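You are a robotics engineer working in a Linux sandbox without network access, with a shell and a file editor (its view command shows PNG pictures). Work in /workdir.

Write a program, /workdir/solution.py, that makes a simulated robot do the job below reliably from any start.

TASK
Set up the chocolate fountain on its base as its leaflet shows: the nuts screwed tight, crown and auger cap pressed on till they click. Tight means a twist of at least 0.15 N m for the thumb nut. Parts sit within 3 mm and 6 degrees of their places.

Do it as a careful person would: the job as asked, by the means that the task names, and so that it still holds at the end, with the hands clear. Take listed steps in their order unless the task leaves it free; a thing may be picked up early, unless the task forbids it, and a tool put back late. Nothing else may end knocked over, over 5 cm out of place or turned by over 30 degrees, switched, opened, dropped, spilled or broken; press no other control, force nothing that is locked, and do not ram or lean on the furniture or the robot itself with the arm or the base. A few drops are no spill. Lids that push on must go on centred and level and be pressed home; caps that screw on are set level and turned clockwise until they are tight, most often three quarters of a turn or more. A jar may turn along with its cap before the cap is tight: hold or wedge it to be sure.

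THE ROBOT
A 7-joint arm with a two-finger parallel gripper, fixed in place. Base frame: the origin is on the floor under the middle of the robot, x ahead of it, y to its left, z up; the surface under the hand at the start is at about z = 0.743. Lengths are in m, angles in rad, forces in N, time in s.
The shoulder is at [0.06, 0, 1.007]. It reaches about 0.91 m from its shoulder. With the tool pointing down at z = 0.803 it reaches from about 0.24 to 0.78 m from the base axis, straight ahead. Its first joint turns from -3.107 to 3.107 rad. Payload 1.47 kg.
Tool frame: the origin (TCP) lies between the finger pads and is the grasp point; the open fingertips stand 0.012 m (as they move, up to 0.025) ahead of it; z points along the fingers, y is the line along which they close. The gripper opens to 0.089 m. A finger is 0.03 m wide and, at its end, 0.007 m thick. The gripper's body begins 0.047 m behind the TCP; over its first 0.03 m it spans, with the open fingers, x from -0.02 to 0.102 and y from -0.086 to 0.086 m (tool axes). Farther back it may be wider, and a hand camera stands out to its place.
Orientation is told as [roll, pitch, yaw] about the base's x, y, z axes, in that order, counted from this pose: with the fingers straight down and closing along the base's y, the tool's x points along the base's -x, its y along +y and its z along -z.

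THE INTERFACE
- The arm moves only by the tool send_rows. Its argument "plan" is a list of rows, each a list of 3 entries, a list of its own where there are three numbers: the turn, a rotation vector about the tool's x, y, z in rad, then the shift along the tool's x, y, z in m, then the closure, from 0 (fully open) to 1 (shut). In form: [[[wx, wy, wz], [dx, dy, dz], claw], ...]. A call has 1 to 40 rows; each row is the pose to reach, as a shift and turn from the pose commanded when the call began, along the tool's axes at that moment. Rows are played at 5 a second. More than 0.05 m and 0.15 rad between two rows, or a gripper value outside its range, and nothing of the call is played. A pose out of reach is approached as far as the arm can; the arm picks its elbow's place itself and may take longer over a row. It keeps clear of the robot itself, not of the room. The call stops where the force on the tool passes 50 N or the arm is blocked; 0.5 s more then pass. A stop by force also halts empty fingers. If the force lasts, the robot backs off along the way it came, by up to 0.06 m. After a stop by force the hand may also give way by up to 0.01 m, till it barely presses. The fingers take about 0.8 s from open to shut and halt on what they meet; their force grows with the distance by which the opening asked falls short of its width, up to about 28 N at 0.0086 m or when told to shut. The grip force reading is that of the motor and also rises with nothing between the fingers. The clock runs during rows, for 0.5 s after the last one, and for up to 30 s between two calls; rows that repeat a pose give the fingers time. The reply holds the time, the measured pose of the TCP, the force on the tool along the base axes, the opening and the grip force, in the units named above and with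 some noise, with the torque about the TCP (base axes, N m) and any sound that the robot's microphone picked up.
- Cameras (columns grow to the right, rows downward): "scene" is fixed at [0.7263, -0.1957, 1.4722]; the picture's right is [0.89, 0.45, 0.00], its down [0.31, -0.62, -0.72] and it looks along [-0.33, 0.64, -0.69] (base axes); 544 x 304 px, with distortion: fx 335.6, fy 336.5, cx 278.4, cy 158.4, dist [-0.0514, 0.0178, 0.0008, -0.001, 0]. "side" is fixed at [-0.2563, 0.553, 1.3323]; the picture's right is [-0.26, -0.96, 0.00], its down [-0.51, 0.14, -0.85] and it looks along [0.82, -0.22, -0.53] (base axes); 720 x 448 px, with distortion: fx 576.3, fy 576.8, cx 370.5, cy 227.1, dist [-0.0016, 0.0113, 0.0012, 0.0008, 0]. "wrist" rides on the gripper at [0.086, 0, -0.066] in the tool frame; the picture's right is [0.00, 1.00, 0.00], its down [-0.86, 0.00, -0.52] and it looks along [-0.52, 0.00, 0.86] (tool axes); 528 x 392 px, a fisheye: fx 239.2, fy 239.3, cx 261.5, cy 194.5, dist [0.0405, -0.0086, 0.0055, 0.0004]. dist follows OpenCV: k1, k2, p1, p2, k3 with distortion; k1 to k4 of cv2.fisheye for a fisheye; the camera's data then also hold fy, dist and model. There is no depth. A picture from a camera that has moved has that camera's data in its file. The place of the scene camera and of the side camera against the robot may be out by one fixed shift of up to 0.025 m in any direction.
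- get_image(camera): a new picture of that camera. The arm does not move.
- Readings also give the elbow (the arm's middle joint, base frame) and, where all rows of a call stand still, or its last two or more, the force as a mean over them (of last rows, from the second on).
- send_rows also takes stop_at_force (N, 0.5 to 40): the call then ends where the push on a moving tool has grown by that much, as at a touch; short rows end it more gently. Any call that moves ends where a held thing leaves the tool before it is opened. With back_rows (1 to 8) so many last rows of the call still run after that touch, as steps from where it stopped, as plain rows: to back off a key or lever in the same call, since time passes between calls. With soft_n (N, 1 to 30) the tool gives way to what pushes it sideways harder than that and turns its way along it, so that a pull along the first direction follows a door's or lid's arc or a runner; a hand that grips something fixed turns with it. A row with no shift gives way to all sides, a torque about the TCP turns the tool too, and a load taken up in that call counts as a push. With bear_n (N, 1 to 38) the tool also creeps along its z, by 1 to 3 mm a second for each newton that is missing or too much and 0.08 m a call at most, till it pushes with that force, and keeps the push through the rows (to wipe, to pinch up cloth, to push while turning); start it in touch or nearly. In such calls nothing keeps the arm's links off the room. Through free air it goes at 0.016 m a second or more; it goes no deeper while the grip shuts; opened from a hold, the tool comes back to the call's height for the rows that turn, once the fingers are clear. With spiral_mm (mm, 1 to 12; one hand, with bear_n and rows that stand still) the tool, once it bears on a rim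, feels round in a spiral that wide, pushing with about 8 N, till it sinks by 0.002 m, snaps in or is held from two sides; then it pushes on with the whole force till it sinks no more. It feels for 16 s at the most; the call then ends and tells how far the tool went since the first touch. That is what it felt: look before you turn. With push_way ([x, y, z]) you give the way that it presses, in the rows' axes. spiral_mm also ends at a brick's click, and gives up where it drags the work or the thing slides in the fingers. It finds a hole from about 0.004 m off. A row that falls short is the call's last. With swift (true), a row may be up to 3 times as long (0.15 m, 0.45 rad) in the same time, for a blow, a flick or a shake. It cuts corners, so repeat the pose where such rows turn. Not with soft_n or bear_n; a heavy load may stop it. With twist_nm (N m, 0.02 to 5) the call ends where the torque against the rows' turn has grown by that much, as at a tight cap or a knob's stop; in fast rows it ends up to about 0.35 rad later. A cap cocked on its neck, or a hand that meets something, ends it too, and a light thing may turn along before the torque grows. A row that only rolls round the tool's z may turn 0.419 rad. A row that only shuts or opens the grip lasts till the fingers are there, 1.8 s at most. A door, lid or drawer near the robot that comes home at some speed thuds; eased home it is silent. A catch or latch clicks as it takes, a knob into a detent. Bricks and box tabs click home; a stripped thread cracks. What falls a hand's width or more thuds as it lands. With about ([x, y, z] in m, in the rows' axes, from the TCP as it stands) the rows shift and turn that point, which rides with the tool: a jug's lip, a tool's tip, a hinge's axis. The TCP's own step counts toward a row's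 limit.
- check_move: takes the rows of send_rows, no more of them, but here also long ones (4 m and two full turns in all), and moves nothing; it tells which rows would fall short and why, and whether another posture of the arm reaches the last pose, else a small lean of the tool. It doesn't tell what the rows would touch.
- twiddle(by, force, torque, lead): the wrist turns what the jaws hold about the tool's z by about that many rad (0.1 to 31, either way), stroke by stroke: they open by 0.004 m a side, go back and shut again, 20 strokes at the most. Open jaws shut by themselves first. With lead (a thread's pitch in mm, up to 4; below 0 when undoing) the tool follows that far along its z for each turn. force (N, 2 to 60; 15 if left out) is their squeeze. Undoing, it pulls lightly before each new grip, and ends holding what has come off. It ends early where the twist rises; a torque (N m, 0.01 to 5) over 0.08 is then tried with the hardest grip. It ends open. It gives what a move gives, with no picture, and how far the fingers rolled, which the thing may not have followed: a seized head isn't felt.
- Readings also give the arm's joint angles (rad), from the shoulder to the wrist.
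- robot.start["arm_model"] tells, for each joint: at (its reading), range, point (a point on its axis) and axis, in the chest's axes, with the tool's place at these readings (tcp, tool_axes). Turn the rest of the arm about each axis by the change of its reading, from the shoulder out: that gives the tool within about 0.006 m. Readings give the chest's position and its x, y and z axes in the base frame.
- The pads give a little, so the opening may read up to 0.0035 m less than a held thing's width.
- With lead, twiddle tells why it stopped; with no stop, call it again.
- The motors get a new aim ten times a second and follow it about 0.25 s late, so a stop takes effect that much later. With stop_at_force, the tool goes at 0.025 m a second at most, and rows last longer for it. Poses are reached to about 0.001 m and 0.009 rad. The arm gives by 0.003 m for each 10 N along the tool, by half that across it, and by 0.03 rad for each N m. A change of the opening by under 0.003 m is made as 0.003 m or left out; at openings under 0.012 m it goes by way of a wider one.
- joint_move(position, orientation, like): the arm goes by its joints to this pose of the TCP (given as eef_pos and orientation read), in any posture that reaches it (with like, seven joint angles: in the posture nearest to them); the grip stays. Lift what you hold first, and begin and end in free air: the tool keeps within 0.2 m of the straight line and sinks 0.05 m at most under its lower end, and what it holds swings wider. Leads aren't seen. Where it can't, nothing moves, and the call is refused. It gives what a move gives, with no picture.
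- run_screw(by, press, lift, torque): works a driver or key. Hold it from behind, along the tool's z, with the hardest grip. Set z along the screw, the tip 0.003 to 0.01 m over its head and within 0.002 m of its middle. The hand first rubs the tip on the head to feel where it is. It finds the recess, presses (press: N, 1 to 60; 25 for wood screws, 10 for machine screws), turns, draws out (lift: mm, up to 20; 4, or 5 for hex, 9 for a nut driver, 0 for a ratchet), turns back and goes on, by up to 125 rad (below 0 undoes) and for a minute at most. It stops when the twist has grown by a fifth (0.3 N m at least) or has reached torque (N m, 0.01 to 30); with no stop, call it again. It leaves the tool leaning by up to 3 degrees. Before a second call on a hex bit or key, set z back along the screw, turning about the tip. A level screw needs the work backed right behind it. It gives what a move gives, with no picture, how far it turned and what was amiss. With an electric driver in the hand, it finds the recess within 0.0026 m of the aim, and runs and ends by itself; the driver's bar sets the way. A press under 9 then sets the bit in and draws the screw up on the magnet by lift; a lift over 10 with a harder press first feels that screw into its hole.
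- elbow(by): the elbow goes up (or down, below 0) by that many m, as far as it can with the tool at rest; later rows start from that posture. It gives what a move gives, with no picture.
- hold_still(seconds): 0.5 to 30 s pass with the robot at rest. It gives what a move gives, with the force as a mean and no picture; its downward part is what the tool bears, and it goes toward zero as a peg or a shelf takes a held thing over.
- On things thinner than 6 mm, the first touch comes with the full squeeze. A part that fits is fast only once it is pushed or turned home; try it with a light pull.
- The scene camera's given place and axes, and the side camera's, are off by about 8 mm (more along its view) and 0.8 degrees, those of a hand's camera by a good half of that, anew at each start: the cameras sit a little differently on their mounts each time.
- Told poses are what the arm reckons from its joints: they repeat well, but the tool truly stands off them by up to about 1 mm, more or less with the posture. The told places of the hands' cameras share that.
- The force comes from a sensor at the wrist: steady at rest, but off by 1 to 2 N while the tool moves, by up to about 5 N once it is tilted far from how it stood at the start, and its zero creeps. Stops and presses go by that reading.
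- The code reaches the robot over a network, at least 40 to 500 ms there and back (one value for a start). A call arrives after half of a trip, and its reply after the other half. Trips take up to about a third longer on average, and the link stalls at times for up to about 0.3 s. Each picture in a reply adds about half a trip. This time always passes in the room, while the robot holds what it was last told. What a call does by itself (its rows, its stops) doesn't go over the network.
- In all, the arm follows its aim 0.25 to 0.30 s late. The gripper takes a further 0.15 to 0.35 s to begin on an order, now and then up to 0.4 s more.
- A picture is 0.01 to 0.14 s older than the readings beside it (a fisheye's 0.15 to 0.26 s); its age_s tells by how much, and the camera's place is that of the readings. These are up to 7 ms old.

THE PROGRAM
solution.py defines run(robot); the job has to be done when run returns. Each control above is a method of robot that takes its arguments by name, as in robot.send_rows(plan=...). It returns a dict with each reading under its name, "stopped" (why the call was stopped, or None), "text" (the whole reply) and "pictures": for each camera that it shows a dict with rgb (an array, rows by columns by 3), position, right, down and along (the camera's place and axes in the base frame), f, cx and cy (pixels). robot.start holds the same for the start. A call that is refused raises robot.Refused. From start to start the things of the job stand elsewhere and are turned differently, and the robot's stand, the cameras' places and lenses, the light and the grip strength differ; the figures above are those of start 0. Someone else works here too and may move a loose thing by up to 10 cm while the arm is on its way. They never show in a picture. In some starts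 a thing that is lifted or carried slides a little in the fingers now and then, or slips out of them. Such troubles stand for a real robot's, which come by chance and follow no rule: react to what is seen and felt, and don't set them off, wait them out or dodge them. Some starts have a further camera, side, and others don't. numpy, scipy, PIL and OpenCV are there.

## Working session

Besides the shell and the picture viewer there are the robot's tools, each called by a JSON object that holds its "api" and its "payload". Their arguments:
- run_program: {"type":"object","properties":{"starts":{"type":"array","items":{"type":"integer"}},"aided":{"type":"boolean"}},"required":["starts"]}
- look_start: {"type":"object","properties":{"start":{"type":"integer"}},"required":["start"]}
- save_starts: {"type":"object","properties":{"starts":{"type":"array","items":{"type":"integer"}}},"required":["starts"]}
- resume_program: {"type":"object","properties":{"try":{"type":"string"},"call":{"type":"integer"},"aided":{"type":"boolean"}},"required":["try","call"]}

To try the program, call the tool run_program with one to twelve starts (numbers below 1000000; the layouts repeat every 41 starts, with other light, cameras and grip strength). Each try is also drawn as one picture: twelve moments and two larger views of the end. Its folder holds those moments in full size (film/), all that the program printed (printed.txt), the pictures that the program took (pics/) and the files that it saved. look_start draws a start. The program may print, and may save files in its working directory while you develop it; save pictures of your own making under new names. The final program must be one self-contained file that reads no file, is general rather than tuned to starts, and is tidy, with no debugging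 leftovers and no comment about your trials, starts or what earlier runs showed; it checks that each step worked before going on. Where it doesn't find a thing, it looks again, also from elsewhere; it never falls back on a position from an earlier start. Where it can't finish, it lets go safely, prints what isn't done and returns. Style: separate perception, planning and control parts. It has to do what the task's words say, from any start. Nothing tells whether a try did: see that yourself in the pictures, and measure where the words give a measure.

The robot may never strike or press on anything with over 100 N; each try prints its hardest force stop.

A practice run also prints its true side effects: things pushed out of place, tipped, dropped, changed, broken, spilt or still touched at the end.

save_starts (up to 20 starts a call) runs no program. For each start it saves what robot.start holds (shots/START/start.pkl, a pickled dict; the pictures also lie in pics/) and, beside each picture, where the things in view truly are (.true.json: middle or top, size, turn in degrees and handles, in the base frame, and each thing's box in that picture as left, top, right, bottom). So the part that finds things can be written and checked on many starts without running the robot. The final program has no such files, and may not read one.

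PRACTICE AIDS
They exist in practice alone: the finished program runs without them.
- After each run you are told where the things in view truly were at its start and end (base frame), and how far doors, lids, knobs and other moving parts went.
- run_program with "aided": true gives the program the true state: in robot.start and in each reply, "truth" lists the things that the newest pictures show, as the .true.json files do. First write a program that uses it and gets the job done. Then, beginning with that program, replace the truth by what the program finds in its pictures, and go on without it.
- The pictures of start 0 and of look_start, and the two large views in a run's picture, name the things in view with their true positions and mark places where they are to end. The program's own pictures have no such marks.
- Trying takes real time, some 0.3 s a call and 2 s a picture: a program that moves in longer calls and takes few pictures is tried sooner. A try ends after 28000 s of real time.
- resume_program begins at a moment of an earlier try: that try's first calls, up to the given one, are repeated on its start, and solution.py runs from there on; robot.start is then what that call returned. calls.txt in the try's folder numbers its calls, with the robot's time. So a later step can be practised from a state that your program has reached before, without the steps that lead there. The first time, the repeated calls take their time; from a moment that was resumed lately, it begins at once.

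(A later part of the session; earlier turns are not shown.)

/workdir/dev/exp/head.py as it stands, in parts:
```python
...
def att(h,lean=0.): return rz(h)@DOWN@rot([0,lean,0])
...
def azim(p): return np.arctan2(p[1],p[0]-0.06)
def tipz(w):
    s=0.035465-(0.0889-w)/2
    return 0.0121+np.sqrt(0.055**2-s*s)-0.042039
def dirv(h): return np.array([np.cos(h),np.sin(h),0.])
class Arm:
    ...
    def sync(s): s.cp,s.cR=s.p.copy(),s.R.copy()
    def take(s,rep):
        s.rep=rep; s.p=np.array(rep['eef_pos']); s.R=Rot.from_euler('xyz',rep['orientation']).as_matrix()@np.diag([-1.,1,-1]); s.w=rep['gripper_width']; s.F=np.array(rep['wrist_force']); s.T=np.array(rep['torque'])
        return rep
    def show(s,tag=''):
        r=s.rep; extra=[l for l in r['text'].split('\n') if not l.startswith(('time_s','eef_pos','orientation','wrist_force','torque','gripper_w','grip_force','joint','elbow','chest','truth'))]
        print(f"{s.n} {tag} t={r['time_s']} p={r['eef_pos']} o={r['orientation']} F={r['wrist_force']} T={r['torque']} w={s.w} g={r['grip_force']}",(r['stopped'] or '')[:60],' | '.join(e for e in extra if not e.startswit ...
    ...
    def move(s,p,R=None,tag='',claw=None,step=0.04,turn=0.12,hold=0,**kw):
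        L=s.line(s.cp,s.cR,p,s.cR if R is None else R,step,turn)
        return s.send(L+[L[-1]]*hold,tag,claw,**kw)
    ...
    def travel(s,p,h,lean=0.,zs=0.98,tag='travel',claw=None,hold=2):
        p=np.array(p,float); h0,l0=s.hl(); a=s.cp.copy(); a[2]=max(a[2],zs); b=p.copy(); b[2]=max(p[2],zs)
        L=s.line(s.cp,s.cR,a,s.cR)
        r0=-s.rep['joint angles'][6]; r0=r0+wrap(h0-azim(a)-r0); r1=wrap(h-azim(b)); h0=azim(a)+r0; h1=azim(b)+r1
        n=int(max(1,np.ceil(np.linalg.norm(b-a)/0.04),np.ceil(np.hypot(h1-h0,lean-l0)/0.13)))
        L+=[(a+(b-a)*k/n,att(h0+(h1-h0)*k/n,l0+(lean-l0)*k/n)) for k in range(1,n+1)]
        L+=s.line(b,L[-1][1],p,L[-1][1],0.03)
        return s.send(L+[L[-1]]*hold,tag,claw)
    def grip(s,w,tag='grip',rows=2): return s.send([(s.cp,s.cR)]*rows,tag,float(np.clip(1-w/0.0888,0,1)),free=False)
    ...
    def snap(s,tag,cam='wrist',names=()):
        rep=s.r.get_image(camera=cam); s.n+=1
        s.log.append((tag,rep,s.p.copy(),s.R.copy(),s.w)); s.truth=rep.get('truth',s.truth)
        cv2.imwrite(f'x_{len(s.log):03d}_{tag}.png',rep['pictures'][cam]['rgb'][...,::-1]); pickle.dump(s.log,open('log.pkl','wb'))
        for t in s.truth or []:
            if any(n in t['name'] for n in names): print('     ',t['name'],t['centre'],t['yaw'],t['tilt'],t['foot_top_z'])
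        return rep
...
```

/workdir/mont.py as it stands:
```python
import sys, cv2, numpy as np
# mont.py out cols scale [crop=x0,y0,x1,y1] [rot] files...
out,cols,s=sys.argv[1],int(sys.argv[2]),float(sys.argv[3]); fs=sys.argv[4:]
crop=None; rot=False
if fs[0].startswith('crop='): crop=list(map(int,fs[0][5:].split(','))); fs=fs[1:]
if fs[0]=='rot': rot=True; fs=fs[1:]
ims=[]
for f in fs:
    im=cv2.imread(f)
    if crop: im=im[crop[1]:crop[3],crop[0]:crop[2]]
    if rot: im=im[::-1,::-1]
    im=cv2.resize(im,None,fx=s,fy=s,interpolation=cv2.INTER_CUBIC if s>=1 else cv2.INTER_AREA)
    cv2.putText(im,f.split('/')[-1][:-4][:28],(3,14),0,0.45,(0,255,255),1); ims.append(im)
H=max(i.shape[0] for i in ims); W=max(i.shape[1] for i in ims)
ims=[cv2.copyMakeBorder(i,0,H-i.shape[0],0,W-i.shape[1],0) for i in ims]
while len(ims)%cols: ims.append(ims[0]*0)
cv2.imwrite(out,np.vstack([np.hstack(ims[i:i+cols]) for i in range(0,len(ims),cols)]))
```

{"api": "resume_program", "payload": {"try": "016_start7", "call": 223, "aided": true}}

```text
start 7: the program ran to its end; ended at 417 s after 19 calls; force stops 0; side effects: none; picture: runs/017_start7/film.png
truly, at the start (base frame, m): fountain base middle [0.55, -0.107, 0.791], turned -90.0 degrees; shaft seal middle [0.327, -0.094, 0.748], turned -83.0 degrees; fountain auger middle [0.47, 0.033, 0.824], turned -90.0 degrees; fountain tower middle [0.627, 0.07, 0.822], turned -101.0 degrees; crumb screen middle [0.354, 0.107, 0.755], turned -89.0 degrees; largest tier middle [0.638, -0.314, 0.756], turned -7.0 degrees; large tier middle [0.353, -0.343, 0.756], turned -90.0 degrees; small tier middle [0.488, -0.281, 0.756], turned -160.0 degrees; smallest tier middle [0.356, -0.191, 0.756], turned 10.0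 degrees; thumb nut middle [0.427, -0.193, 0.751], turned 62.0 degrees; thumb nut middle [0.468, -0.367, 0.751], turned -59.0 degrees; thumb nut middle [0.462, 0.092, 0.751], turned -126.0 degrees; fountain crown middle [0.394, -0.082, 0.754], turned -83.0 degrees; auger cap middle [0.286, -0.258, 0.757], turned -96.0 degrees
truly, at the end (base frame, m): fountain base middle [0.564, -0.14, 0.791], turned -58.0 degrees; shaft seal middle [0.564, -0.141, 0.82], turned -52.0 degrees; fountain auger middle [0.565, -0.141, 0.906], turned -59.0 degrees; fountain tower middle [0.575, -0.134, 0.894], turned -58.0 degrees; crumb screen middle [0.354, 0.107, 0.755], turned -89.0 degrees; largest tier middle [0.638, -0.314, 0.756], turned -7.0 degrees; large tier middle [0.353, -0.343, 0.756], turned -90.0 degrees; small tier middle [0.488, -0.281, 0.756], turned -160.0 degrees; smallest tier middle [0.356, -0.191, 0.756], turned 10.0 degrees; thumb nut middle [0.566, -0.189, 0.827], turned 75.0 degrees; thumb nut middle [0.468, -0.367, 0.751], turned -59.0 degrees; thumb nut middle [0.462, 0.092, 0.751], turned -126.0 degrees; fountain crown middle [0.394, -0.082, 0.754], turned -83.0 degrees; auger cap middle [0.286, -0.258, 0.757], turned -96.0 degrees; lantern cell middle [0.418, -0.468, 0.774], turned -90.0 degrees; lantern cell middle [0.35, -0.468, 0.774], turned -90.0 degrees
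1 travel t=391.5 p=[0.4899, 0.0069, 0.9761] o=[0.002, 0.0, -2.658] F=[-0.2, 0.4, -0.1] T=[-0.09, 0.0, 0.02] w=0.0192 g=0.0  
[-0.014, -0.136, 0.03, 2.164, 0.003, 1.112, -0.471]
2  t=393.8 p=[0.49, 0.0074, 0.8752] o=[0.74, -0.002, -2.662] F=[0.9, 0.2, -1.2] T=[-0.18, 0.05, -0.09] w=0.0192 g=0.0  
3  t=396.0 p=[0.5061, -0.0224, 0.8388] o=[0.738, -0.002, -2.661] F=[1.0, 0.4, -1.1] T=[-0.19, 0.09, -0.12] w=0.0192 g=0.0  
5 grip t=397.7 p=[0.5059, -0.0223, 0.8387] o=[0.745, -0.004, -2.658] F=[0.8, 1.2, -1.1] T=[-0.42, 0.04, -0.02] w=0.0047 g=27.1  
      fountain base [0.55, -0.107, 0.791] -132.0 0 [0.743, 0.84]
[-0.054, 0.11, 0.258, 2.436, -1.215, 0.799, 0.696]
7 arc150 t=400.5 p=[0.4799, -0.0416, 0.8386] o=[0.744, 0.009, -2.321] F=[1.1, 3.5, -1.5] T=[-0.16, -0.32, -0.52] w=0.0065 g=27.8  
      fountain base [0.541, -0.113, 0.791] -120.0 0 [0.743, 0.84]
[-0.15, -0.058, 0.162, 2.642, -1.635, 0.475, 0.695]
9 arc170 t=403.2 p=[0.4614, -0.071, 0.8385] o=[0.745, 0.017, -1.979] F=[-2.0, -1.4, -1.4] T=[0.26, -0.37, -0.72] w=0.0075 g=27.6  
      fountain base [0.539, -0.123, 0.792] -106.0 0 [0.743, 0.84]
[-0.215, -0.091, -0.009, 2.635, -2.457, 0.18, 1.042]
11 arc190 t=407.4 p=[0.4544, -0.1031, 0.8388] o=[0.747, 0.023, -1.632] F=[-1.9, 2.7, -1.5] T=[0.27, -0.35, -1.01] w=0.0091 g=27.5  
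      fountain base [0.543, -0.131, 0.791] -91.0 0 [0.743, 0.84]
[1.012, -0.651, -1.623, 2.651, -2.396, 0.213, 0.033]
13 arc210 t=410.1 p=[0.4591, -0.138, 0.839] o=[0.747, 0.019, -1.286] F=[-2.2, -1.9, -1.2] T=[0.41, -0.36, -1.08] w=0.0104 g=27.9  
      fountain base [0.551, -0.138, 0.791] -75.0 0 [0.743, 0.84]
[1.264, -0.614, -1.993, 2.37, -2.505, -0.225, -0.209]
15 arc230 t=412.8 p=[0.4769, -0.1673, 0.8391] o=[0.752, 0.017, -0.939] F=[1.8, -3.9, -0.8] T=[0.75, -0.26, -0.84] w=0.012 g=27.8  
      fountain base [0.564, -0.14, 0.792] -58.0 0 [0.743, 0.84]
[1.632, -0.716, -2.313, 1.969, -2.71, -0.616, -0.243]
17 grip t=415.0 p=[0.477, -0.1675, 0.8391] o=[0.751, 0.014, -0.939] F=[-1.9, 0.2, -1.1] T=[0.01, -0.29, -0.16] w=0.0208 g=0.2  
18  t=416.3 p=[0.4475, -0.1858, 0.876] o=[0.742, 0.0, -0.915] F=[-1.9, 0.1, -0.8] T=[0.01, -0.24, -0.15] w=0.0208 g=0.0  
      fountain base [0.564, -0.14, 0.791] -58.0 0 [0.743, 0.84]
```

```bash
cd /workdir
cd dev; cat > exp/e12.py <<'EOF'
def gp(lean,w,depth): return np.array([-0.015*np.sign(lean),0,tipz(w)])+depth*np.array([np.sin(lean),0,-np.cos(lean)])
def run(robot):
    a=Arm(robot); B=np.array([0.5502,-0.1072,0.815]); o=azim(B)
    S=np.array([0.354,0.107,0.743]); lean=np.radians(45); g=gp(lean,0.003,0.008); side=1
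    def wall(C,h,z): return C+0.068*side*dirv(h+np.pi/2)+z*UP-att(h,lean)@g
    h=azim(S)+np.radians(-100)
    a.travel(wall(S,h,0.020),h,lean,zs=1.0,claw=0.8); print(a.rep['joint angles']); a.snap('scr'); a.grip(0); a.snap('scr',names=['screen'])
    h=o+np.radians(60)
    a.travel(wall(B,h,0.020+0.19),h,lean,zs=1.03); a.snap('scr',names=['screen']); print(a.rep['joint angles'])
    a.move(wall(B,h,0.020+0.03),step=0.01,hold=2,stop_at_force=5); a.snap('scr',names=['screen'])
    a.move(wall(B,h,0.020-0.004),step=0.003,hold=2,stop_at_force=4,free=False); a.snap('scr',names=['screen']); a.grip(0.010); a.move(a.cp+0.03*UP,step=0.01); a.move(a.cp+0.17*UP); a.snap('scr',names=['screen'])
    lean=np.radians(55)
    for name,c,w,top in (('largest tier',(0.638,-0.314),0.0556,0.058),('large tier',(0.353,-0.343),0.051,0.086),('small tier',(0.488,-0.281),0.0464,0.114),('smallest tier',(0.356,-0.191),0.042,0.142)):
        C=np.array([c[0],c[1],0.743]); g=gp(lean,w,0.004); h=azim(C)+np.radians(0 if name=='largest tier' else -70 if name!='smallest tier' else -50)
        if name=='small tier': h=azim(C)+np.radians(-20)
        a.travel(C+0.0235*UP-att(h,lean)@g,h,lean,zs=1.05,claw=1-(w+0.016)/0.0888); print(a.rep['joint angles']); a.snap('t'); a.grip(0); a.snap('t',names=[name])
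        h=o+np.radians(-40); R=att(h,lean)
        a.travel(B+(0.0235+0.18)*UP-R@g,h,lean,zs=1.05,hold=3); a.snap('t',names=[name]); print(a.rep['joint angles'])
        a.move(B+(top-0.0035-0.006)*UP-R@g,step=0.005,hold=2,stop_at_force=5,free=False); print('collar top',(a.p+a.R@g)[2]+0.0035-0.815)
        a.snap('t',names=[name]); a.grip(w+0.014); a.move(a.cp+0.02*UP,step=0.01); a.move(a.cp+(0.2-top)*UP,hold=1); a.snap('t',names=[name])
EOF
cat exp/head.py exp/e12.py > ../solution.py
```

```text
(no output)
```

{"api": "resume_program", "payload": {"try": "016_start7", "call": 223, "aided": true}}

```text
start 7: the program ran to its end; ended at 504 s after 62 calls; force stops 0; side effects: none; picture: runs/018_start7/film.png
truly, at the start (base frame, m): fountain base middle [0.55, -0.107, 0.791], turned -90.0 degrees; shaft seal middle [0.327, -0.094, 0.748], turned -83.0 degrees; fountain auger middle [0.47, 0.033, 0.824], turned -90.0 degrees; fountain tower middle [0.627, 0.07, 0.822], turned -101.0 degrees; crumb screen middle [0.354, 0.107, 0.755], turned -89.0 degrees; largest tier middle [0.638, -0.314, 0.756], turned -7.0 degrees; large tier middle [0.353, -0.343, 0.756], turned -90.0 degrees; small tier middle [0.488, -0.281, 0.756], turned -160.0 degrees; smallest tier middle [0.356, -0.191, 0.756], turned 10.0 degrees; thumb nut middle [0.427, -0.193, 0.751], turned 62.0 degrees; thumb nut middle [0.468, -0.367, 0.751], turned -59.0 degrees; thumb nut middle [0.462, 0.092, 0.751], turned -126.0 degrees; fountain crown middle [0.394, -0.082, 0.754], turned -83.0 degrees; auger cap middle [0.286, -0.258, 0.757], turned -96.0 degrees
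truly, at the end (base frame, m): fountain base middle [0.549, -0.108, 0.791], turned -133.0 degrees; fountain auger middle [0.549, -0.108, 0.906], turned -133.0 degrees; fountain tower middle [0.558, -0.117, 0.894], turned -133.0 degrees; crumb screen middle [0.55, -0.108, 0.827], turned 36.0 degrees; largest tier middle [0.55, -0.109, 0.865], turned -32.0 degrees; large tier middle [0.549, -0.109, 0.894], turned -21.0 degrees; small tier middle [0.551, -0.109, 0.962], turned 136.0 degrees; smallest tier middle [0.739, -0.201, 0.753], turned 121.0 degrees; thumb nut middle [0.502, -0.122, 0.827], turned 0.0 degrees; thumb nut middle [0.468, -0.367, 0.751], turned -59.0 degrees; thumb nut middle [0.462, 0.092, 0.751], turned -126.0 degrees; fountain crown middle [0.394, -0.082, 0.754], turned -83.0 degrees; auger cap middle [0.286, -0.258, 0.757], turned -96.0 degrees; chocolate fountain leaflet middle [0.861, -0.112, 0.873], turned -90.0 degrees
0.716, 2.574]
41 grip t=472.3 p=[0.4817, -0.2703, 0.7897] o=[-0.007, 0.962, 2.206] F=[-2.0, 1.9, 6.3] T=[-0.16, -0.14, -0.1] w=0.046 g=27.8  
      small tier [0.489, -0.281, 0.756] -159.0 0 [0.743, 0.77]
43 travel t=476.4 p=[0.5556, -0.081, 1.0122] o=[0.159, 0.984, 2.354] F=[4.9, -4.1, 0.8] T=[-0.37, 0.0, 0.05] w=0.0447 g=24.5  
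      small tier [0.56, -0.092, 0.982] -157.0 37 [0.937, 1.027]
[2.028, 0.405, -2.039, 2.381, -0.941, 0.572, 1.651]
45  t=477.9 p=[0.5536, -0.0865, 1.0061] o=[0.162, 0.986, 2.349] F=[1.6, -6.7, 2.1] T=[-0.4, 0.05, -0.06] w=0.0439 g=22.0 stopped in row 4: the force on the tool changed by as much a 
collar top 0.17343949271902614
      small tier [0.557, -0.096, 0.974] -156.0 52 [0.92, 1.028]
47 grip t=481.9 p=[0.5528, -0.0836, 1.0074] o=[0.183, 0.984, 2.368] F=[1.1, 0.1, -1.2] T=[-0.18, 0.03, -0.14] w=0.0603 g=0.0  
48  t=483.2 p=[0.5528, -0.082, 1.0239] o=[0.15, 0.978, 2.347] F=[1.3, 0.2, -1.5] T=[-0.21, 0.03, -0.18] w=0.0603 g=0.1  
49  t=484.7 p=[0.5536, -0.0818, 1.1102] o=[0.15, 0.976, 2.35] F=[1.2, 0.5, -1.5] T=[-0.23, 0.02, -0.17] w=0.0603 g=0.0  
      small tier [0.552, -0.111, 0.963] 130.0 47 [0.922, 1.004]
51 travel t=490.4 p=[0.3547, -0.1788, 0.7883] o=[0.007, 0.962, 1.7] F=[1.8, 0.8, -0.6] T=[-0.17, 0.18, -0.22] w=0.0577 g=0.0  
[1.592, 1.21, -1.065, 2.829, 0.995, 0.211, 1.058]
53 grip t=492.6 p=[0.3542, -0.1792, 0.7885] o=[0.0, 0.958, 1.693] F=[1.7, 0.6, -0.7] T=[-0.19, 0.14, -0.22] w=0.0421 g=27.8  
      smallest tier [0.356, -0.191, 0.757] 11.0 0 [0.743, 0.77]
55 travel t=496.9 p=[0.5438, -0.0979, 1.0407] o=[0.004, 0.958, 2.227] F=[1.2, 0.1, -1.6] T=[-0.18, 0.04, -0.14] w=0.0421 g=27.8  
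      smallest tier [0.551, -0.107, 1.009] 41.0 0 [0.996, 1.023]
[1.726, 1.058, -1.854, 2.443, 0.651, 0.428, 0.456]
57  t=499.2 p=[0.5441, -0.099, 1.0174] o=[0.003, 0.957, 2.227] F=[0.9, 0.2, -1.5] T=[-0.18, 0.01, -0.13] w=0.0421 g=27.0 stopped in row 7: the force on the tool changed by as much a 
collar top 0.1839686494697056
      smallest tier [0.551, -0.108, 0.986] 42.0 4 [0.97, 1.003]
59 grip t=500.9 p=[0.5434, -0.0982, 1.0179] o=[0.003, 0.957, 2.227] F=[1.1, -0.2, -1.3] T=[-0.16, 0.01, -0.12] w=0.0556 g=0.0  heard: thud
60  t=502.2 p=[0.5435, -0.098, 1.0378] o=[0.003, 0.957, 2.227] F=[1.3, 0.0, -1.7] T=[-0.21, 0.02, -0.15] w=0.0556 g=0.1  
61  t=503.4 p=[0.5432, -0.0985, 1.0962] o=[0.003, 0.957, 2.227] F=[1.3, 0.3, -1.5] T=[-0.22, 0.02, -0.17] w=0.0556 g=0.1  
      smallest tier [0.739, -0.201, 0.753] 121.0 180 [0.74, 0.767]
```

```bash
cd /workdir && head -66 runs/018_start7/printed.txt | cut -c1-170; python3 mont.py tmp/a.png 4 0.8 runs/018_start7/x_0{02,03,05,08,09,10,11,15}*.png
```

```text
1 travel t=391.9 p=[0.4194, 0.1254, 0.7827] o=[0.0, 0.784, 1.745] F=[1.1, 0.5, -0.8] T=[-0.16, 0.12, -0.12] w=0.0172 g=0.0  
[0.161, 0.415, 0.543, 2.248, -0.922, 1.25, 2.749]
3 grip t=393.6 p=[0.4194, 0.1254, 0.7827] o=[-0.002, 0.784, 1.743] F=[1.7, 0.5, -1.1] T=[-0.17, 0.12, -0.17] w=0.0023 g=24.6  
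      crumb screen [0.355, 0.107, 0.755] -90.0 0 [0.743, 0.767]
5 travel t=400.1 p=[0.4954, -0.0663, 1.0446] o=[0.0, 0.789, -2.307] F=[-1.9, 0.1, -1.6] T=[0.07, -0.23, -0.17] w=0.0023 g=24.6  
      crumb screen [0.55, -0.107, 1.017] 38.0 0 [1.004, 1.029]
[1.035, -1.157, -1.157, 2.365, -0.539, 0.871, -0.67]
7  t=407.8 p=[0.4952, -0.0668, 0.8848] o=[0.0, 0.789, -2.309] F=[-2.1, 0.2, -1.2] T=[0.03, -0.21, -0.19] w=0.0023 g=24.6  
      crumb screen [0.55, -0.107, 0.857] 38.0 0 [0.844, 0.869]
9  t=411.2 p=[0.4952, -0.0661, 0.8553] o=[0.001, 0.787, -2.309] F=[-2.2, 0.6, -0.2] T=[-0.02, -0.22, -0.22] w=0.0023 g=24.6 stopped in row 13: the force on the tool chang
      crumb screen [0.55, -0.107, 0.827] 38.0 0 [0.815, 0.84]
11 grip t=412.9 p=[0.4952, -0.0661, 0.8553] o=[0.001, 0.787, -2.309] F=[-2.3, 0.2, -0.6] T=[-0.01, -0.27, -0.21] w=0.0099 g=0.2  
12  t=414.3 p=[0.4951, -0.0656, 0.8856] o=[0.001, 0.787, -2.307] F=[-2.1, 0.2, -0.9] T=[0.01, -0.28, -0.2] w=0.0099 g=0.1  
13  t=416.8 p=[0.4951, -0.0663, 1.0546] o=[0.001, 0.787, -2.307] F=[-2.1, 0.2, -0.9] T=[0.02, -0.27, -0.2] w=0.0099 g=0.1  
      crumb screen [0.549, -0.107, 0.827] 38.0 0 [0.815, 0.839]
15 travel t=424.3 p=[0.6302, -0.3097, 0.7874] o=[-0.005, 0.962, 2.644] F=[0.2, 0.0, -1.7] T=[-0.14, -0.15, -0.03] w=0.072 g=0.0  
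[1.934, -0.808, -2.424, 1.883, -2.744, 0.393, 2.272]
17 grip t=426.5 p=[0.6301, -0.3097, 0.7874] o=[-0.007, 0.962, 2.642] F=[0.0, 0.1, -1.8] T=[-0.16, -0.17, -0.06] w=0.0551 g=28.1  
      largest tier [0.638, -0.314, 0.757] -7.0 0 [0.743, 0.77]
19 travel t=430.8 p=[0.5442, -0.0994, 1.0395] o=[0.0, 0.961, 2.229] F=[0.8, 0.3, -2.2] T=[-0.21, -0.01, -0.12] w=0.0551 g=27.5  
      largest tier [0.55, -0.107, 1.01] -31.0 0 [0.996, 1.023]
[2.19, 0.449, -2.286, 2.428, -0.845, 0.483, 1.539]
21  t=437.9 p=[0.5449, -0.1, 0.8952] o=[-0.002, 0.962, 2.227] F=[0.5, 0.3, -1.7] T=[-0.22, -0.06, -0.12] w=0.0551 g=27.7 stopped in row 31: the force on the tool changed 
collar top 0.06296074688039432
      largest tier [0.551, -0.108, 0.865] -31.0 0 [0.852, 0.879]
23 grip t=439.5 p=[0.5449, -0.1, 0.8952] o=[-0.002, 0.962, 2.229] F=[0.7, 0.3, -1.6] T=[-0.22, -0.03, -0.11] w=0.0697 g=0.0  
24  t=440.8 p=[0.5442, -0.0996, 0.9147] o=[-0.002, 0.962, 2.227] F=[0.9, 0.3, -1.4] T=[-0.2, 0.0, -0.13] w=0.0697 g=0.2  
25  t=442.4 p=[0.5442, -0.0998, 1.0572] o=[-0.002, 0.96, 2.227] F=[0.8, 0.1, -1.5] T=[-0.19, -0.02, -0.11] w=0.0697 g=0.1  
      largest tier [0.551, -0.108, 0.865] -31.0 0 [0.852, 0.879]
27 travel t=447.7 p=[0.3577, -0.334, 0.7879] o=[-0.002, 0.958, 1.056] F=[1.3, 1.2, 0.4] T=[-0.09, 0.1, -0.05] w=0.0663 g=0.1  
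[1.901, -0.581, -2.304, 2.26, -1.47, 1.407, 2.677]
29 grip t=449.9 p=[0.3576, -0.334, 0.7881] o=[-0.005, 0.958, 1.054] F=[1.5, 1.0, 0.2] T=[-0.1, 0.13, -0.1] w=0.0504 g=27.8  
      large tier [0.353, -0.343, 0.757] -90.0 0 [0.743, 0.77]
31 travel t=455.0 p=[0.5439, -0.0988, 1.0396] o=[0.005, 0.963, 2.234] F=[0.9, 0.4, -2.1] T=[-0.22, -0.02, -0.14] w=0.0504 g=27.9  
      large tier [0.55, -0.107, 1.009] -23.0 0 [0.995, 1.023]
[2.171, 0.464, -2.269, 2.433, -0.824, 0.476, 1.525]
33  t=461.0 p=[0.5443, -0.0995, 0.9253] o=[0.003, 0.963, 2.232] F=[0.7, 0.4, -1.5] T=[-0.24, -0.06, -0.09] w=0.0504 g=27.6 stopped in row 26: the force on the tool change
collar top 0.09262446220737475
      large tier [0.551, -0.107, 0.895] -23.0 0 [0.881, 0.908]
35 grip t=462.9 p=[0.5441, -0.0995, 0.9252] o=[0.003, 0.963, 2.232] F=[0.8, -0.1, -1.4] T=[-0.17, -0.01, -0.08] w=0.0655 g=0.0  
36  t=464.1 p=[0.5443, -0.0991, 0.9448] o=[0.003, 0.963, 2.232] F=[1.1, -0.3, -1.5] T=[-0.17, 0.01, -0.11] w=0.0655 g=0.0  
37  t=465.6 p=[0.5438, -0.0998, 1.0589] o=[0.005, 0.963, 2.234] F=[1.1, 0.2, -1.4] T=[-0.2, 0.01, -0.14] w=0.0655 g=0.1  
      large tier [0.551, -0.107, 0.894] -22.0 0 [0.881, 0.908]
39 travel t=469.9 p=[0.4837, -0.2756, 0.8011] o=[-0.141, 0.929, 2.101] F=[-3.3, -3.7, 31.1] T=[2.64, -1.2, 0.08] w=0.0647 g=7.4  
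[1.66, -0.429, -2.199, 2.463, -2.468, 0.716, 2.574]
41 grip t=472.3 p=[0.4817, -0.2703, 0.7897] o=[-0.007, 0.962, 2.206] F=[-2.0, 1.9, 6.3] T=[-0.16, -0.14, -0.1] w=0.046 g=27.8  
      small tier [0.489, -0.281, 0.756] -159.0 0 [0.743, 0.77]
43 travel t=476.4 p=[0.5556, -0.081, 1.0122] o=[0.159, 0.984, 2.354] F=[4.9, -4.1, 0.8] T=[-0.37, 0.0, 0.05] w=0.0447 g=24.5  
      small tier [0.56, -0.092, 0.982] -157.0 37 [0.937, 1.027]
[2.028, 0.405, -2.039, 2.381, -0.941, 0.572, 1.651]
45  t=477.9 p=[0.5536, -0.0865, 1.0061] o=[0.162, 0.986, 2.349] F=[1.6, -6.7, 2.1] T=[-0.4, 0.05, -0.06] w=0.0439 g=22.0 stopped in row 4: the force on the tool changed b
collar top 0.17343949271902614
      small tier [0.557, -0.096, 0.974] -156.0 52 [0.92, 1.028]
47 grip t=481.9 p=[0.5528, -0.0836, 1.0074] o=[0.183, 0.984, 2.368] F=[1.1, 0.1, -1.2] T=[-0.18, 0.03, -0.14] w=0.0603 g=0.0  
48  t=483.2 p=[0.5528, -0.082, 1.0239] o=[0.15, 0.978, 2.347] F=[1.3, 0.2, -1.5] T=[-0.21, 0.03, -0.18] w=0.0603 g=0.1  
49  t=484.7 p=[0.5536, -0.0818, 1.1102] o=[0.15, 0.976, 2.35] F=[1.2, 0.5, -1.5] T=[-0.23, 0.02, -0.17] w=0.0603 g=0.0  
      small tier [0.552, -0.111, 0.963] 130.0 47 [0.922, 1.004]
51 travel t=490.4 p=[0.3547, -0.1788, 0.7883] o=[0.007, 0.962, 1.7] F=[1.8, 0.8, -0.6] T=[-0.17, 0.18, -0.22] w=0.0577 g=0.0  
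[1.592, 1.21, -1.065, 2.829, 0.995, 0.211, 1.058]
53 grip t=492.6 p=[0.3542, -0.1792, 0.7885] o=[0.0, 0.958, 1.693] F=[1.7, 0.6, -0.7] T=[-0.19, 0.14, -0.22] w=0.0421 g=27.8  
      smallest tier [0.356, -0.191, 0.757] 11.0 0 [0.743, 0.77]
55 travel t=496.9 p=[0.5438, -0.0979, 1.0407] o=[0.004, 0.958, 2.227] F=[1.2, 0.1, -1.6] T=[-0.18, 0.04, -0.14] w=0.0421 g=27.8  
      smallest tier [0.551, -0.107, 1.009] 41.0 0 [0.996, 1.023]
[1.726, 1.058, -1.854, 2.443, 0.651, 0.428, 0.456]
57  t=499.2 p=[0.5441, -0.099, 1.0174] o=[0.003, 0.957, 2.227] F=[0.9, 0.2, -1.5] T=[-0.18, 0.01, -0.13] w=0.0421 g=27.0 stopped in row 7: the force on the tool changed b
collar top 0.1839686494697056
```

View /workdir/tmp/a.png

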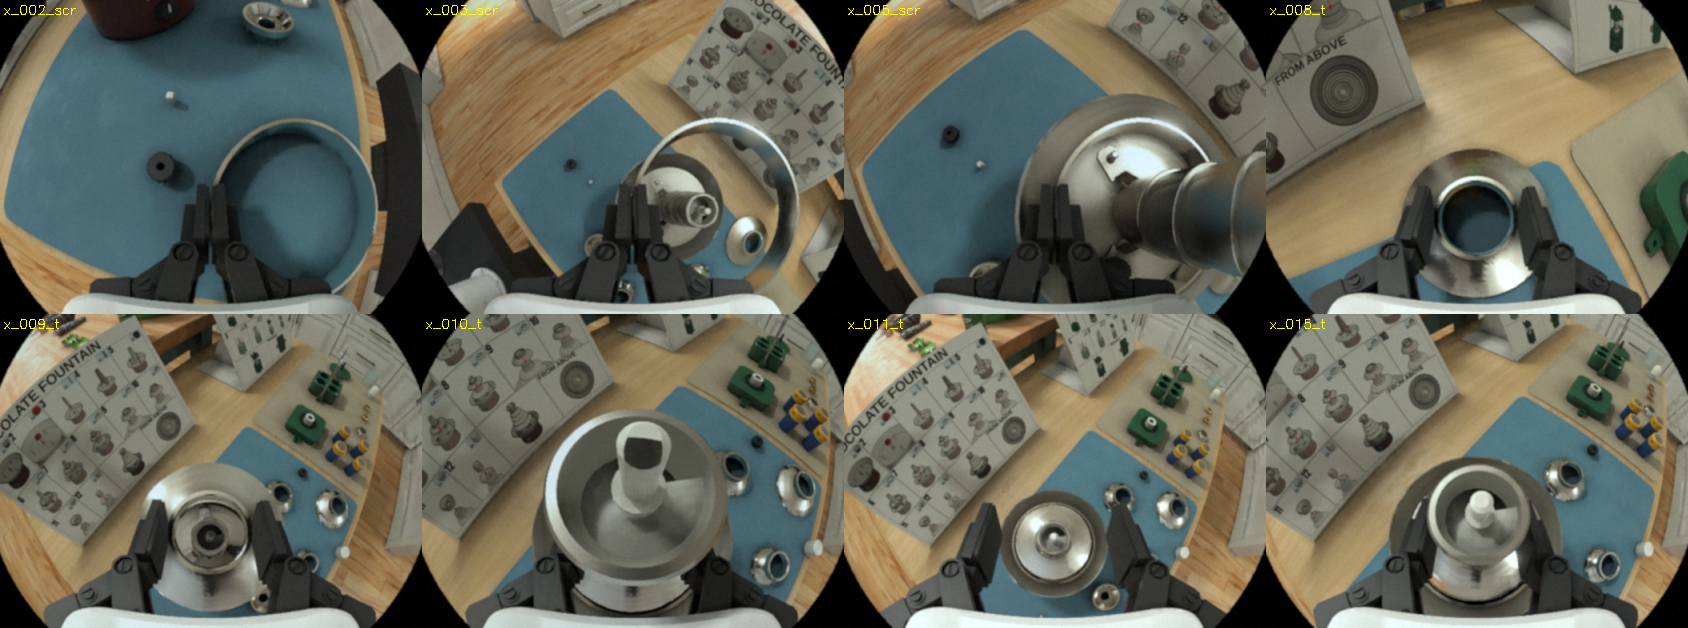

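```bash
cd /workdir
cd dev; cat > exp/e13.py <<'EOF'
def run(robot):
    a=Arm(robot); B=np.array([0.5496,-0.1076,0.815]); o=azim(B)
    C=np.array([0.394,-0.082,0.743]); K=np.array([0.286,-0.258,0.743])
    t=a.rep['time_s']; a.take(robot.joint_move(position=[0.39,-0.08,1.06],orientation=[0,0,-3.0],like=[-0.3,0,0,1.8,0,1.4,0])); a.sync(); a.show(); print(a.rep['joint angles'],a.rep['time_s']-t)
    h=0.14; w=0.056
    a.travel(C+(0.008+tipz(w))*UP,h,zs=1.0,claw=0.15); a.snap('c'); a.grip(0); a.snap('c',names=['crown'])
    a.travel(B+(0.176+0.008+tipz(w))*UP,h,zs=1.04,hold=3); a.snap('c',names=['crown'])
    a.move(a.cp-0.014*UP,step=0.003,hold=1,free=False)
    for k in range(40):
        a.move(a.cp-0.001*UP,hold=1,free=False,tag='dn')
        if a.F[2]>20 or 'click' in a.rep['text']: break
    a.snap('c',names=['crown','base'])
    a.cp=a.cp+0.006*UP; a.move(a.cp+0.001*UP*0,hold=1,tag='?',free=False)
EOF
cat exp/head.py exp/e13.py > ../solution.py; sed -n 255,263p ../runs/018_start7/calls.txt
```

```text
255 455.1 s get_image
256 461.0 s send_rows
257 461.1 s get_image
258 462.9 s send_rows
259 464.1 s send_rows
260 465.6 s send_rows
261 465.7 s get_image
262 469.9 s send_rows
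263 470.0 s get_image
```

{"api": "resume_program", "payload": {"try": "018_start7", "call": 260, "aided": true}}

```text
start 7: the program ran to its end; ended at 526 s after 50 calls; force stops 0; side effects: cf crown is still touched; picture: runs/019_start7/film.png
truly, at the start (base frame, m): fountain base middle [0.55, -0.107, 0.791], turned -90.0 degrees; shaft seal middle [0.327, -0.094, 0.748], turned -83.0 degrees; fountain auger middle [0.47, 0.033, 0.824], turned -90.0 degrees; fountain tower middle [0.627, 0.07, 0.822], turned -101.0 degrees; crumb screen middle [0.354, 0.107, 0.755], turned -89.0 degrees; largest tier middle [0.638, -0.314, 0.756], turned -7.0 degrees; large tier middle [0.353, -0.343, 0.756], turned -90.0 degrees; small tier middle [0.488, -0.281, 0.756], turned -160.0 degrees; smallest tier middle [0.356, -0.191, 0.756], turned 10.0 degrees; thumb nut middle [0.427, -0.193, 0.751], turned 62.0 degrees; thumb nut middle [0.468, -0.367, 0.751], turned -59.0 degrees; thumb nut middle [0.462, 0.092, 0.751], turned -126.0 degrees; fountain crown middle [0.394, -0.082, 0.754], turned -83.0 degrees; auger cap middle [0.286, -0.258, 0.757], turned -96.0 degrees
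truly, at the end (base frame, m): fountain base middle [0.55, -0.107, 0.791], turned -132.0 degrees; fountain auger middle [0.55, -0.108, 0.906], turned -132.0 degrees; fountain tower middle [0.559, -0.116, 0.894], turned -132.0 degrees; crumb screen middle [0.55, -0.107, 0.827], turned 38.0 degrees; largest tier middle [0.551, -0.108, 0.865], turned -31.0 degrees; large tier middle [0.551, -0.107, 0.894], turned -22.0 degrees; small tier middle [0.488, -0.281, 0.756], turned -160.0 degrees; smallest tier middle [0.356, -0.191, 0.756], turned 10.0 degrees; thumb nut middle [0.504, -0.122, 0.827], turned 1.0 degrees; thumb nut middle [0.468, -0.367, 0.751], turned -59.0 degrees; thumb nut middle [0.462, 0.092, 0.751], turned -126.0 degrees; fountain crown middle [0.551, -0.108, 0.976], turned -86.0 degrees; auger cap middle [0.286, -0.258, 0.757], turned -96.0 degrees; chocolate fountain leaflet middle [0.861, -0.112, 0.873], turned -90.0 degrees; lantern cell middle [0.418, -0.468, 0.774], turned -90.0 degrees
[0.5506, -0.107, 0.995] o=[0.005, 0.014, -2.999] F=[-5.7, 4.1, 15.4] T=[0.03, 0.06, 0.03] w=0.0559 g=27.3  
31 dn t=507.5 p=[0.551, -0.1071, 0.9939] o=[0.007, 0.014, -2.999] F=[-5.3, 4.2, 15.8] T=[0.0, 0.07, 0.03] w=0.0559 g=27.8  
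32 dn t=508.6 p=[0.5511, -0.1071, 0.9934] o=[0.007, 0.016, -2.999] F=[-4.0, 5.0, 16.0] T=[-0.01, 0.05, 0.0] w=0.0556 g=27.7  
33 dn t=509.7 p=[0.5513, -0.107, 0.9932] o=[0.007, 0.016, -2.999] F=[-4.2, 4.6, 16.3] T=[0.06, 0.05, 0.01] w=0.0556 g=27.1  
34 dn t=510.8 p=[0.5513, -0.1071, 0.9914] o=[0.007, 0.016, -2.999] F=[-4.0, 4.8, 16.0] T=[0.03, 0.04, 0.01] w=0.0556 g=27.6  
35 dn t=511.8 p=[0.5516, -0.1071, 0.9909] o=[0.007, 0.016, -2.999] F=[-4.5, 4.7, 16.0] T=[0.05, 0.04, 0.02] w=0.0556 g=27.8  
36 dn t=512.9 p=[0.552, -0.1068, 0.9893] o=[0.007, 0.016, -2.999] F=[-3.8, 5.0, 16.1] T=[0.0, 0.09, 0.01] w=0.0556 g=27.2  
37 dn t=513.9 p=[0.5521, -0.1068, 0.989] o=[0.009, 0.018, -2.999] F=[-3.1, 3.7, 16.0] T=[0.02, 0.05, 0.0] w=0.0556 g=27.4  
38 dn t=515.0 p=[0.5522, -0.1071, 0.9877] o=[0.009, 0.018, -2.999] F=[-2.7, 3.8, 15.8] T=[0.0, 0.07, 0.0] w=0.0556 g=27.7  
39 dn t=516.1 p=[0.5525, -0.1071, 0.9868] o=[0.009, 0.019, -2.999] F=[-1.3, 4.7, 16.1] T=[-0.04, 0.08, -0.01] w=0.0556 g=27.0  
40 dn t=517.1 p=[0.5522, -0.1072, 0.9862] o=[0.009, 0.019, -2.999] F=[-1.7, 4.5, 16.3] T=[-0.02, 0.03, 0.0] w=0.0556 g=27.6  
41 dn t=518.2 p=[0.5522, -0.1071, 0.9855] o=[0.008, 0.017, -2.999] F=[-1.5, 4.6, 16.0] T=[-0.03, 0.04, 0.0] w=0.0556 g=27.5  
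42 dn t=519.2 p=[0.5523, -0.1072, 0.9846] o=[0.008, 0.017, -2.999] F=[-1.4, 4.4, 16.0] T=[-0.01, 0.04, 0.0] w=0.0556 g=27.1  
43 dn t=520.3 p=[0.5523, -0.107, 0.9829] o=[0.008, 0.017, -2.999] F=[-1.3, 4.5, 15.9] T=[-0.03, 0.04, 0.01] w=0.0556 g=26.5  
44 dn t=521.4 p=[0.5525, -0.107, 0.9819] o=[0.008, 0.017, -2.999] F=[-1.5, 4.6, 15.8] T=[-0.04, 0.03, 0.0] w=0.0556 g=27.1  
45 dn t=522.4 p=[0.5525, -0.1072, 0.9807] o=[0.008, 0.017, -2.999] F=[-1.5, 4.7, 15.5] T=[-0.06, 0.01, 0.0] w=0.0556 g=26.1  
46 dn t=523.5 p=[0.5526, -0.1072, 0.9802] o=[0.008, 0.017, -2.999] F=[-2.1, 4.4, 15.7] T=[0.0, 0.01, 0.01] w=0.0551 g=27.1  
47 dn t=524.6 p=[0.5529, -0.1072, 0.9785] o=[0.008, 0.017, -2.999] F=[-1.1, 4.5, 15.5] T=[-0.03, 0.06, 0.0] w=0.0551 g=27.2  
      fountain base [0.55, -0.107, 0.791] -132.0 0 [0.743, 0.84]
      fountain crown [0.551, -0.108, 0.976] -86.0 0 [0.965, 0.987]
49 ? t=525.9 p=[0.5529, -0.1072, 0.9783] o=[0.008, 0.017, -2.999] F=[-1.4, 4.6, 15.0] T=[-0.05, 0.01, -0.01] w=0.0551 g=26.5
```

```bash
cd /workdir && head -32 runs/019_start7/printed.txt | cut -c1-170; python3 mont.py tmp/a.png 4 0.8 runs/019_start7/x_*.png
```

```text
0  t=469.6 p=[0.3898, -0.0799, 1.0601] o=[-0.004, 0.0, -3.0] F=[-0.2, 0.3, 0.0] T=[-0.09, -0.01, 0.01] w=0.0655 g=0.1  
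[-0.251, -0.475, 0.009, 2.225, 0.007, 1.393, -0.386] 4.0
1 travel t=473.3 p=[0.3944, -0.0828, 0.7729] o=[0.001, 0.002, -3.0] F=[-0.3, 0.2, 0.7] T=[-0.04, -0.1, 0.02] w=0.0757 g=0.0  
3 grip t=475.9 p=[0.3943, -0.0827, 0.7732] o=[0.005, 0.005, -3.0] F=[-0.8, 0.5, 2.5] T=[-0.05, -0.07, 0.03] w=0.0559 g=27.8  
      fountain crown [0.395, -0.083, 0.754] -83.0 0 [0.743, 0.765]
5 travel t=479.8 p=[0.5494, -0.1078, 1.0208] o=[0.005, 0.003, -3.0] F=[0.0, 0.3, -0.4] T=[-0.08, 0.01, 0.01] w=0.0559 g=27.9  
      fountain crown [0.55, -0.109, 1.002] -83.0 0 [0.991, 1.013]
7  t=481.8 p=[0.5499, -0.1078, 1.007] o=[0.005, 0.003, -3.0] F=[-0.1, 0.2, -0.1] T=[-0.07, 0.0, 0.01] w=0.0559 g=27.6  
8 dn t=482.9 p=[0.5497, -0.1078, 1.0057] o=[0.005, 0.002, -3.0] F=[-0.1, 0.3, -0.2] T=[-0.08, 0.01, 0.01] w=0.0559 g=28.5  
9 dn t=484.0 p=[0.5495, -0.1078, 1.0046] o=[0.005, 0.002, -3.0] F=[0.0, 0.1, 0.0] T=[-0.05, 0.02, 0.01] w=0.0559 g=28.1  
10 dn t=485.1 p=[0.5498, -0.1077, 1.0032] o=[0.005, 0.002, -3.0] F=[-0.1, 0.4, -0.4] T=[-0.09, 0.0, 0.01] w=0.0559 g=27.8  
11 dn t=486.1 p=[0.5498, -0.1079, 1.0023] o=[0.005, 0.002, -3.0] F=[-0.1, 0.5, 0.0] T=[-0.1, 0.02, 0.01] w=0.0559 g=27.8  
12 dn t=487.2 p=[0.5498, -0.1079, 1.0024] o=[0.005, 0.004, -3.0] F=[-0.2, 0.5, -0.3] T=[-0.12, -0.01, 0.01] w=0.0559 g=28.2  
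13 dn t=488.2 p=[0.55, -0.1077, 1.0018] o=[0.004, 0.004, -3.0] F=[0.5, 0.9, 1.1] T=[-0.06, 0.0, 0.01] w=0.0559 g=27.4  
14 dn t=489.3 p=[0.5502, -0.1072, 1.001] o=[0.003, 0.006, -3.0] F=[0.2, 1.5, 2.8] T=[0.01, -0.04, 0.01] w=0.0559 g=27.9  
15 dn t=490.4 p=[0.5502, -0.1072, 1.001] o=[0.0, 0.006, -2.999] F=[-0.6, 2.5, 3.9] T=[0.06, 0.03, 0.02] w=0.0559 g=27.8  
16 dn t=491.4 p=[0.5495, -0.1071, 0.9974] o=[0.003, 0.002, -2.999] F=[0.5, 2.0, -1.0] T=[0.0, 0.01, 0.02] w=0.0559 g=27.3  
17 dn t=492.5 p=[0.5498, -0.1072, 0.9975] o=[0.002, 0.002, -3.0] F=[-1.0, 2.9, 0.0] T=[0.0, 0.05, 0.01] w=0.0559 g=27.7  
18 dn t=493.5 p=[0.5499, -0.107, 0.9965] o=[0.002, 0.002, -2.999] F=[-0.8, 3.9, 0.9] T=[0.0, 0.02, 0.0] w=0.0559 g=27.2  
19 dn t=494.6 p=[0.5499, -0.107, 0.9962] o=[0.002, 0.002, -2.999] F=[-0.7, 3.8, 0.8] T=[0.02, 0.05, 0.0] w=0.0559 g=27.9  
20 dn t=495.7 p=[0.5499, -0.107, 0.9961] o=[0.002, 0.002, -2.999] F=[-1.3, 3.9, 3.0] T=[0.04, 0.09, 0.0] w=0.0559 g=28.0  
21 dn t=496.7 p=[0.5504, -0.107, 0.9953] o=[0.003, 0.004, -2.999] F=[-1.0, 3.7, 3.3] T=[0.04, 0.13, 0.0] w=0.0559 g=28.1  
22 dn t=497.8 p=[0.5504, -0.107, 0.9951] o=[0.005, 0.005, -3.0] F=[-0.7, 2.9, 3.6] T=[-0.01, 0.03, 0.01] w=0.0559 g=27.3  
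23 dn t=498.9 p=[0.5505, -0.107, 0.995] o=[0.003, 0.005, -3.0] F=[-1.1, 3.0, 5.1] T=[0.01, 0.06, 0.01] w=0.0559 g=27.7  
24 dn t=499.9 p=[0.5505, -0.107, 0.9949] o=[0.005, 0.007, -2.999] F=[-1.9, 3.2, 6.6] T=[0.02, 0.07, 0.02] w=0.0559 g=27.6  
25 dn t=501.0 p=[0.5506, -0.107, 0.9949] o=[0.005, 0.009, -2.999] F=[-2.7, 3.2, 8.4] T=[0.05, 0.07, 0.02] w=0.0559 g=28.1  
26 dn t=502.1 p=[0.5506, -0.107, 0.9949] o=[0.005, 0.009, -2.999] F=[-2.9, 3.7, 9.6] T=[0.01, 0.15, 0.02] w=0.0559 g=28.2  
27 dn t=503.1 p=[0.5506, -0.107, 0.9949] o=[0.006, 0.011, -2.998] F=[-3.6, 3.6, 11.2] T=[0.06, 0.14, 0.02] w=0.0559 g=27.9  
28 dn t=504.3 p=[0.5507, -0.107, 0.9948] o=[0.006, 0.011, -2.998] F=[-4.6, 3.7, 12.8] T=[0.07, 0.08, 0.03] w=0.0559 g=28.1  
29 dn t=505.4 p=[0.5507, -0.1069, 0.9948] o=[0.006, 0.012, -2.998] F=[-5.0, 3.9, 14.1] T=[0.06, 0.1, 0.03] w=0.0559 g=27.8  
30 dn t=506.5 p=[0.5506, -0.107, 0.995] o=[0.005, 0.014, -2.999] F=[-5.7, 4.1, 15.4] T=[0.03, 0.06, 0.03] w=0.0559 g=27.3  
31 dn t=507.5 p=[0.551, -0.1071, 0.9939] o=[0.007, 0.014, -2.999] F=[-5.3, 4.2, 15.8] T=[0.0, 0.07, 0.03] w=0.0559 g=27.8  
```

View /workdir/tmp/a.png

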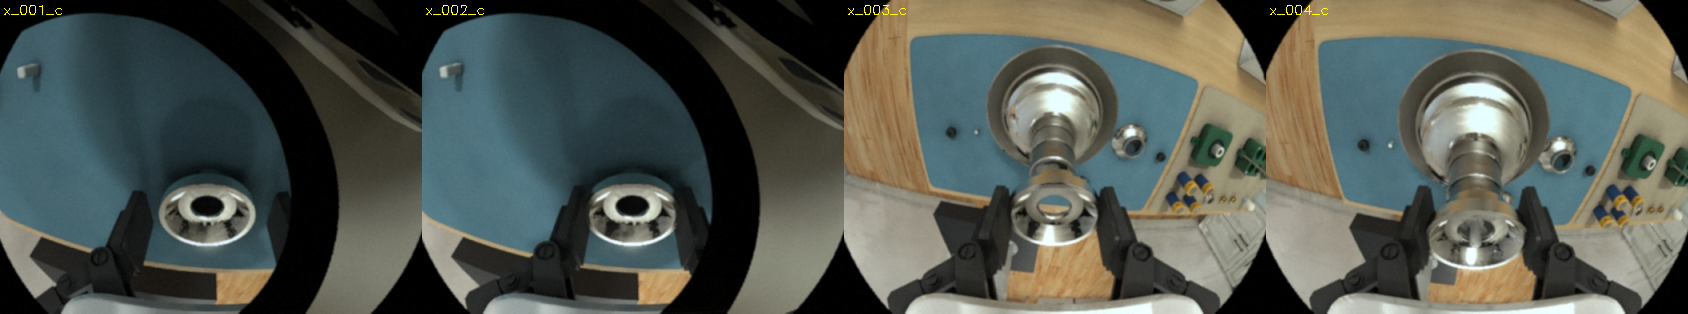

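```bash
cd /workdir/dev; tail -1 ../runs/019_start7/calls.txt; cat > exp/e14.py <<'EOF'
def run(robot):
    a=Arm(robot); B=np.array([0.5505,-0.1078,0.815]); o=azim(B); K=np.array([0.286,-0.258,0.743]); a.claw=1
    a.move(a.cp+0.009*UP,hold=1,free=False); a.grip(0.07); a.move(a.cp+0.05*UP,hold=2); a.sync()
    h=0.14
    a.move(B+(0.176+tipz(0.046))*UP,att(h),claw=1-0.046/0.0888,hold=3); a.snap('c',names=['crown'])
    for k in range(30):
        a.move(a.cp-0.0015*UP,hold=1,free=False,tag='dn')
        if a.F[2]>38 or 'click' in a.rep['text']: break
    a.snap('c',names=['crown','base'])
    a.move(B+0.25*UP,hold=1)
    h=-1.0
    a.travel(K+(0.012+0.025)*UP,h,zs=1.06,claw=0.5); a.snap('k'); a.grip(0); a.snap('k',names=['auger cap'])
    a.travel(B+(0.176+0.037)*UP,0.14,zs=1.06,hold=3); a.snap('k',names=['auger cap'])
    for k in range(30):
        a.move(a.cp-0.0015*UP,hold=1,free=False,tag='dn')
        if a.F[2]>12 or 'click' in a.rep['text']: break
    a.snap('k',names=['auger','base'])
    a.move(a.cp+0.007*UP,hold=1,free=False); a.grip(0.04); a.move(B+0.225*UP,hold=1); a.snap('k',names=['auger']); a.grip(0.002);
    for k in range(30):
        a.move(a.cp-0.0015*UP,hold=1,free=False,tag='dn')
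        if a.F[2]>38 or 'click' in a.rep['text']: break
    a.move(B+0.25*UP,hold=1,claw=0.3); a.snap('k',names=['auger','crown'])
EOF
cat exp/head.py exp/e14.py > ../solution.py
```

```text
310 525.9 s send_rows
```

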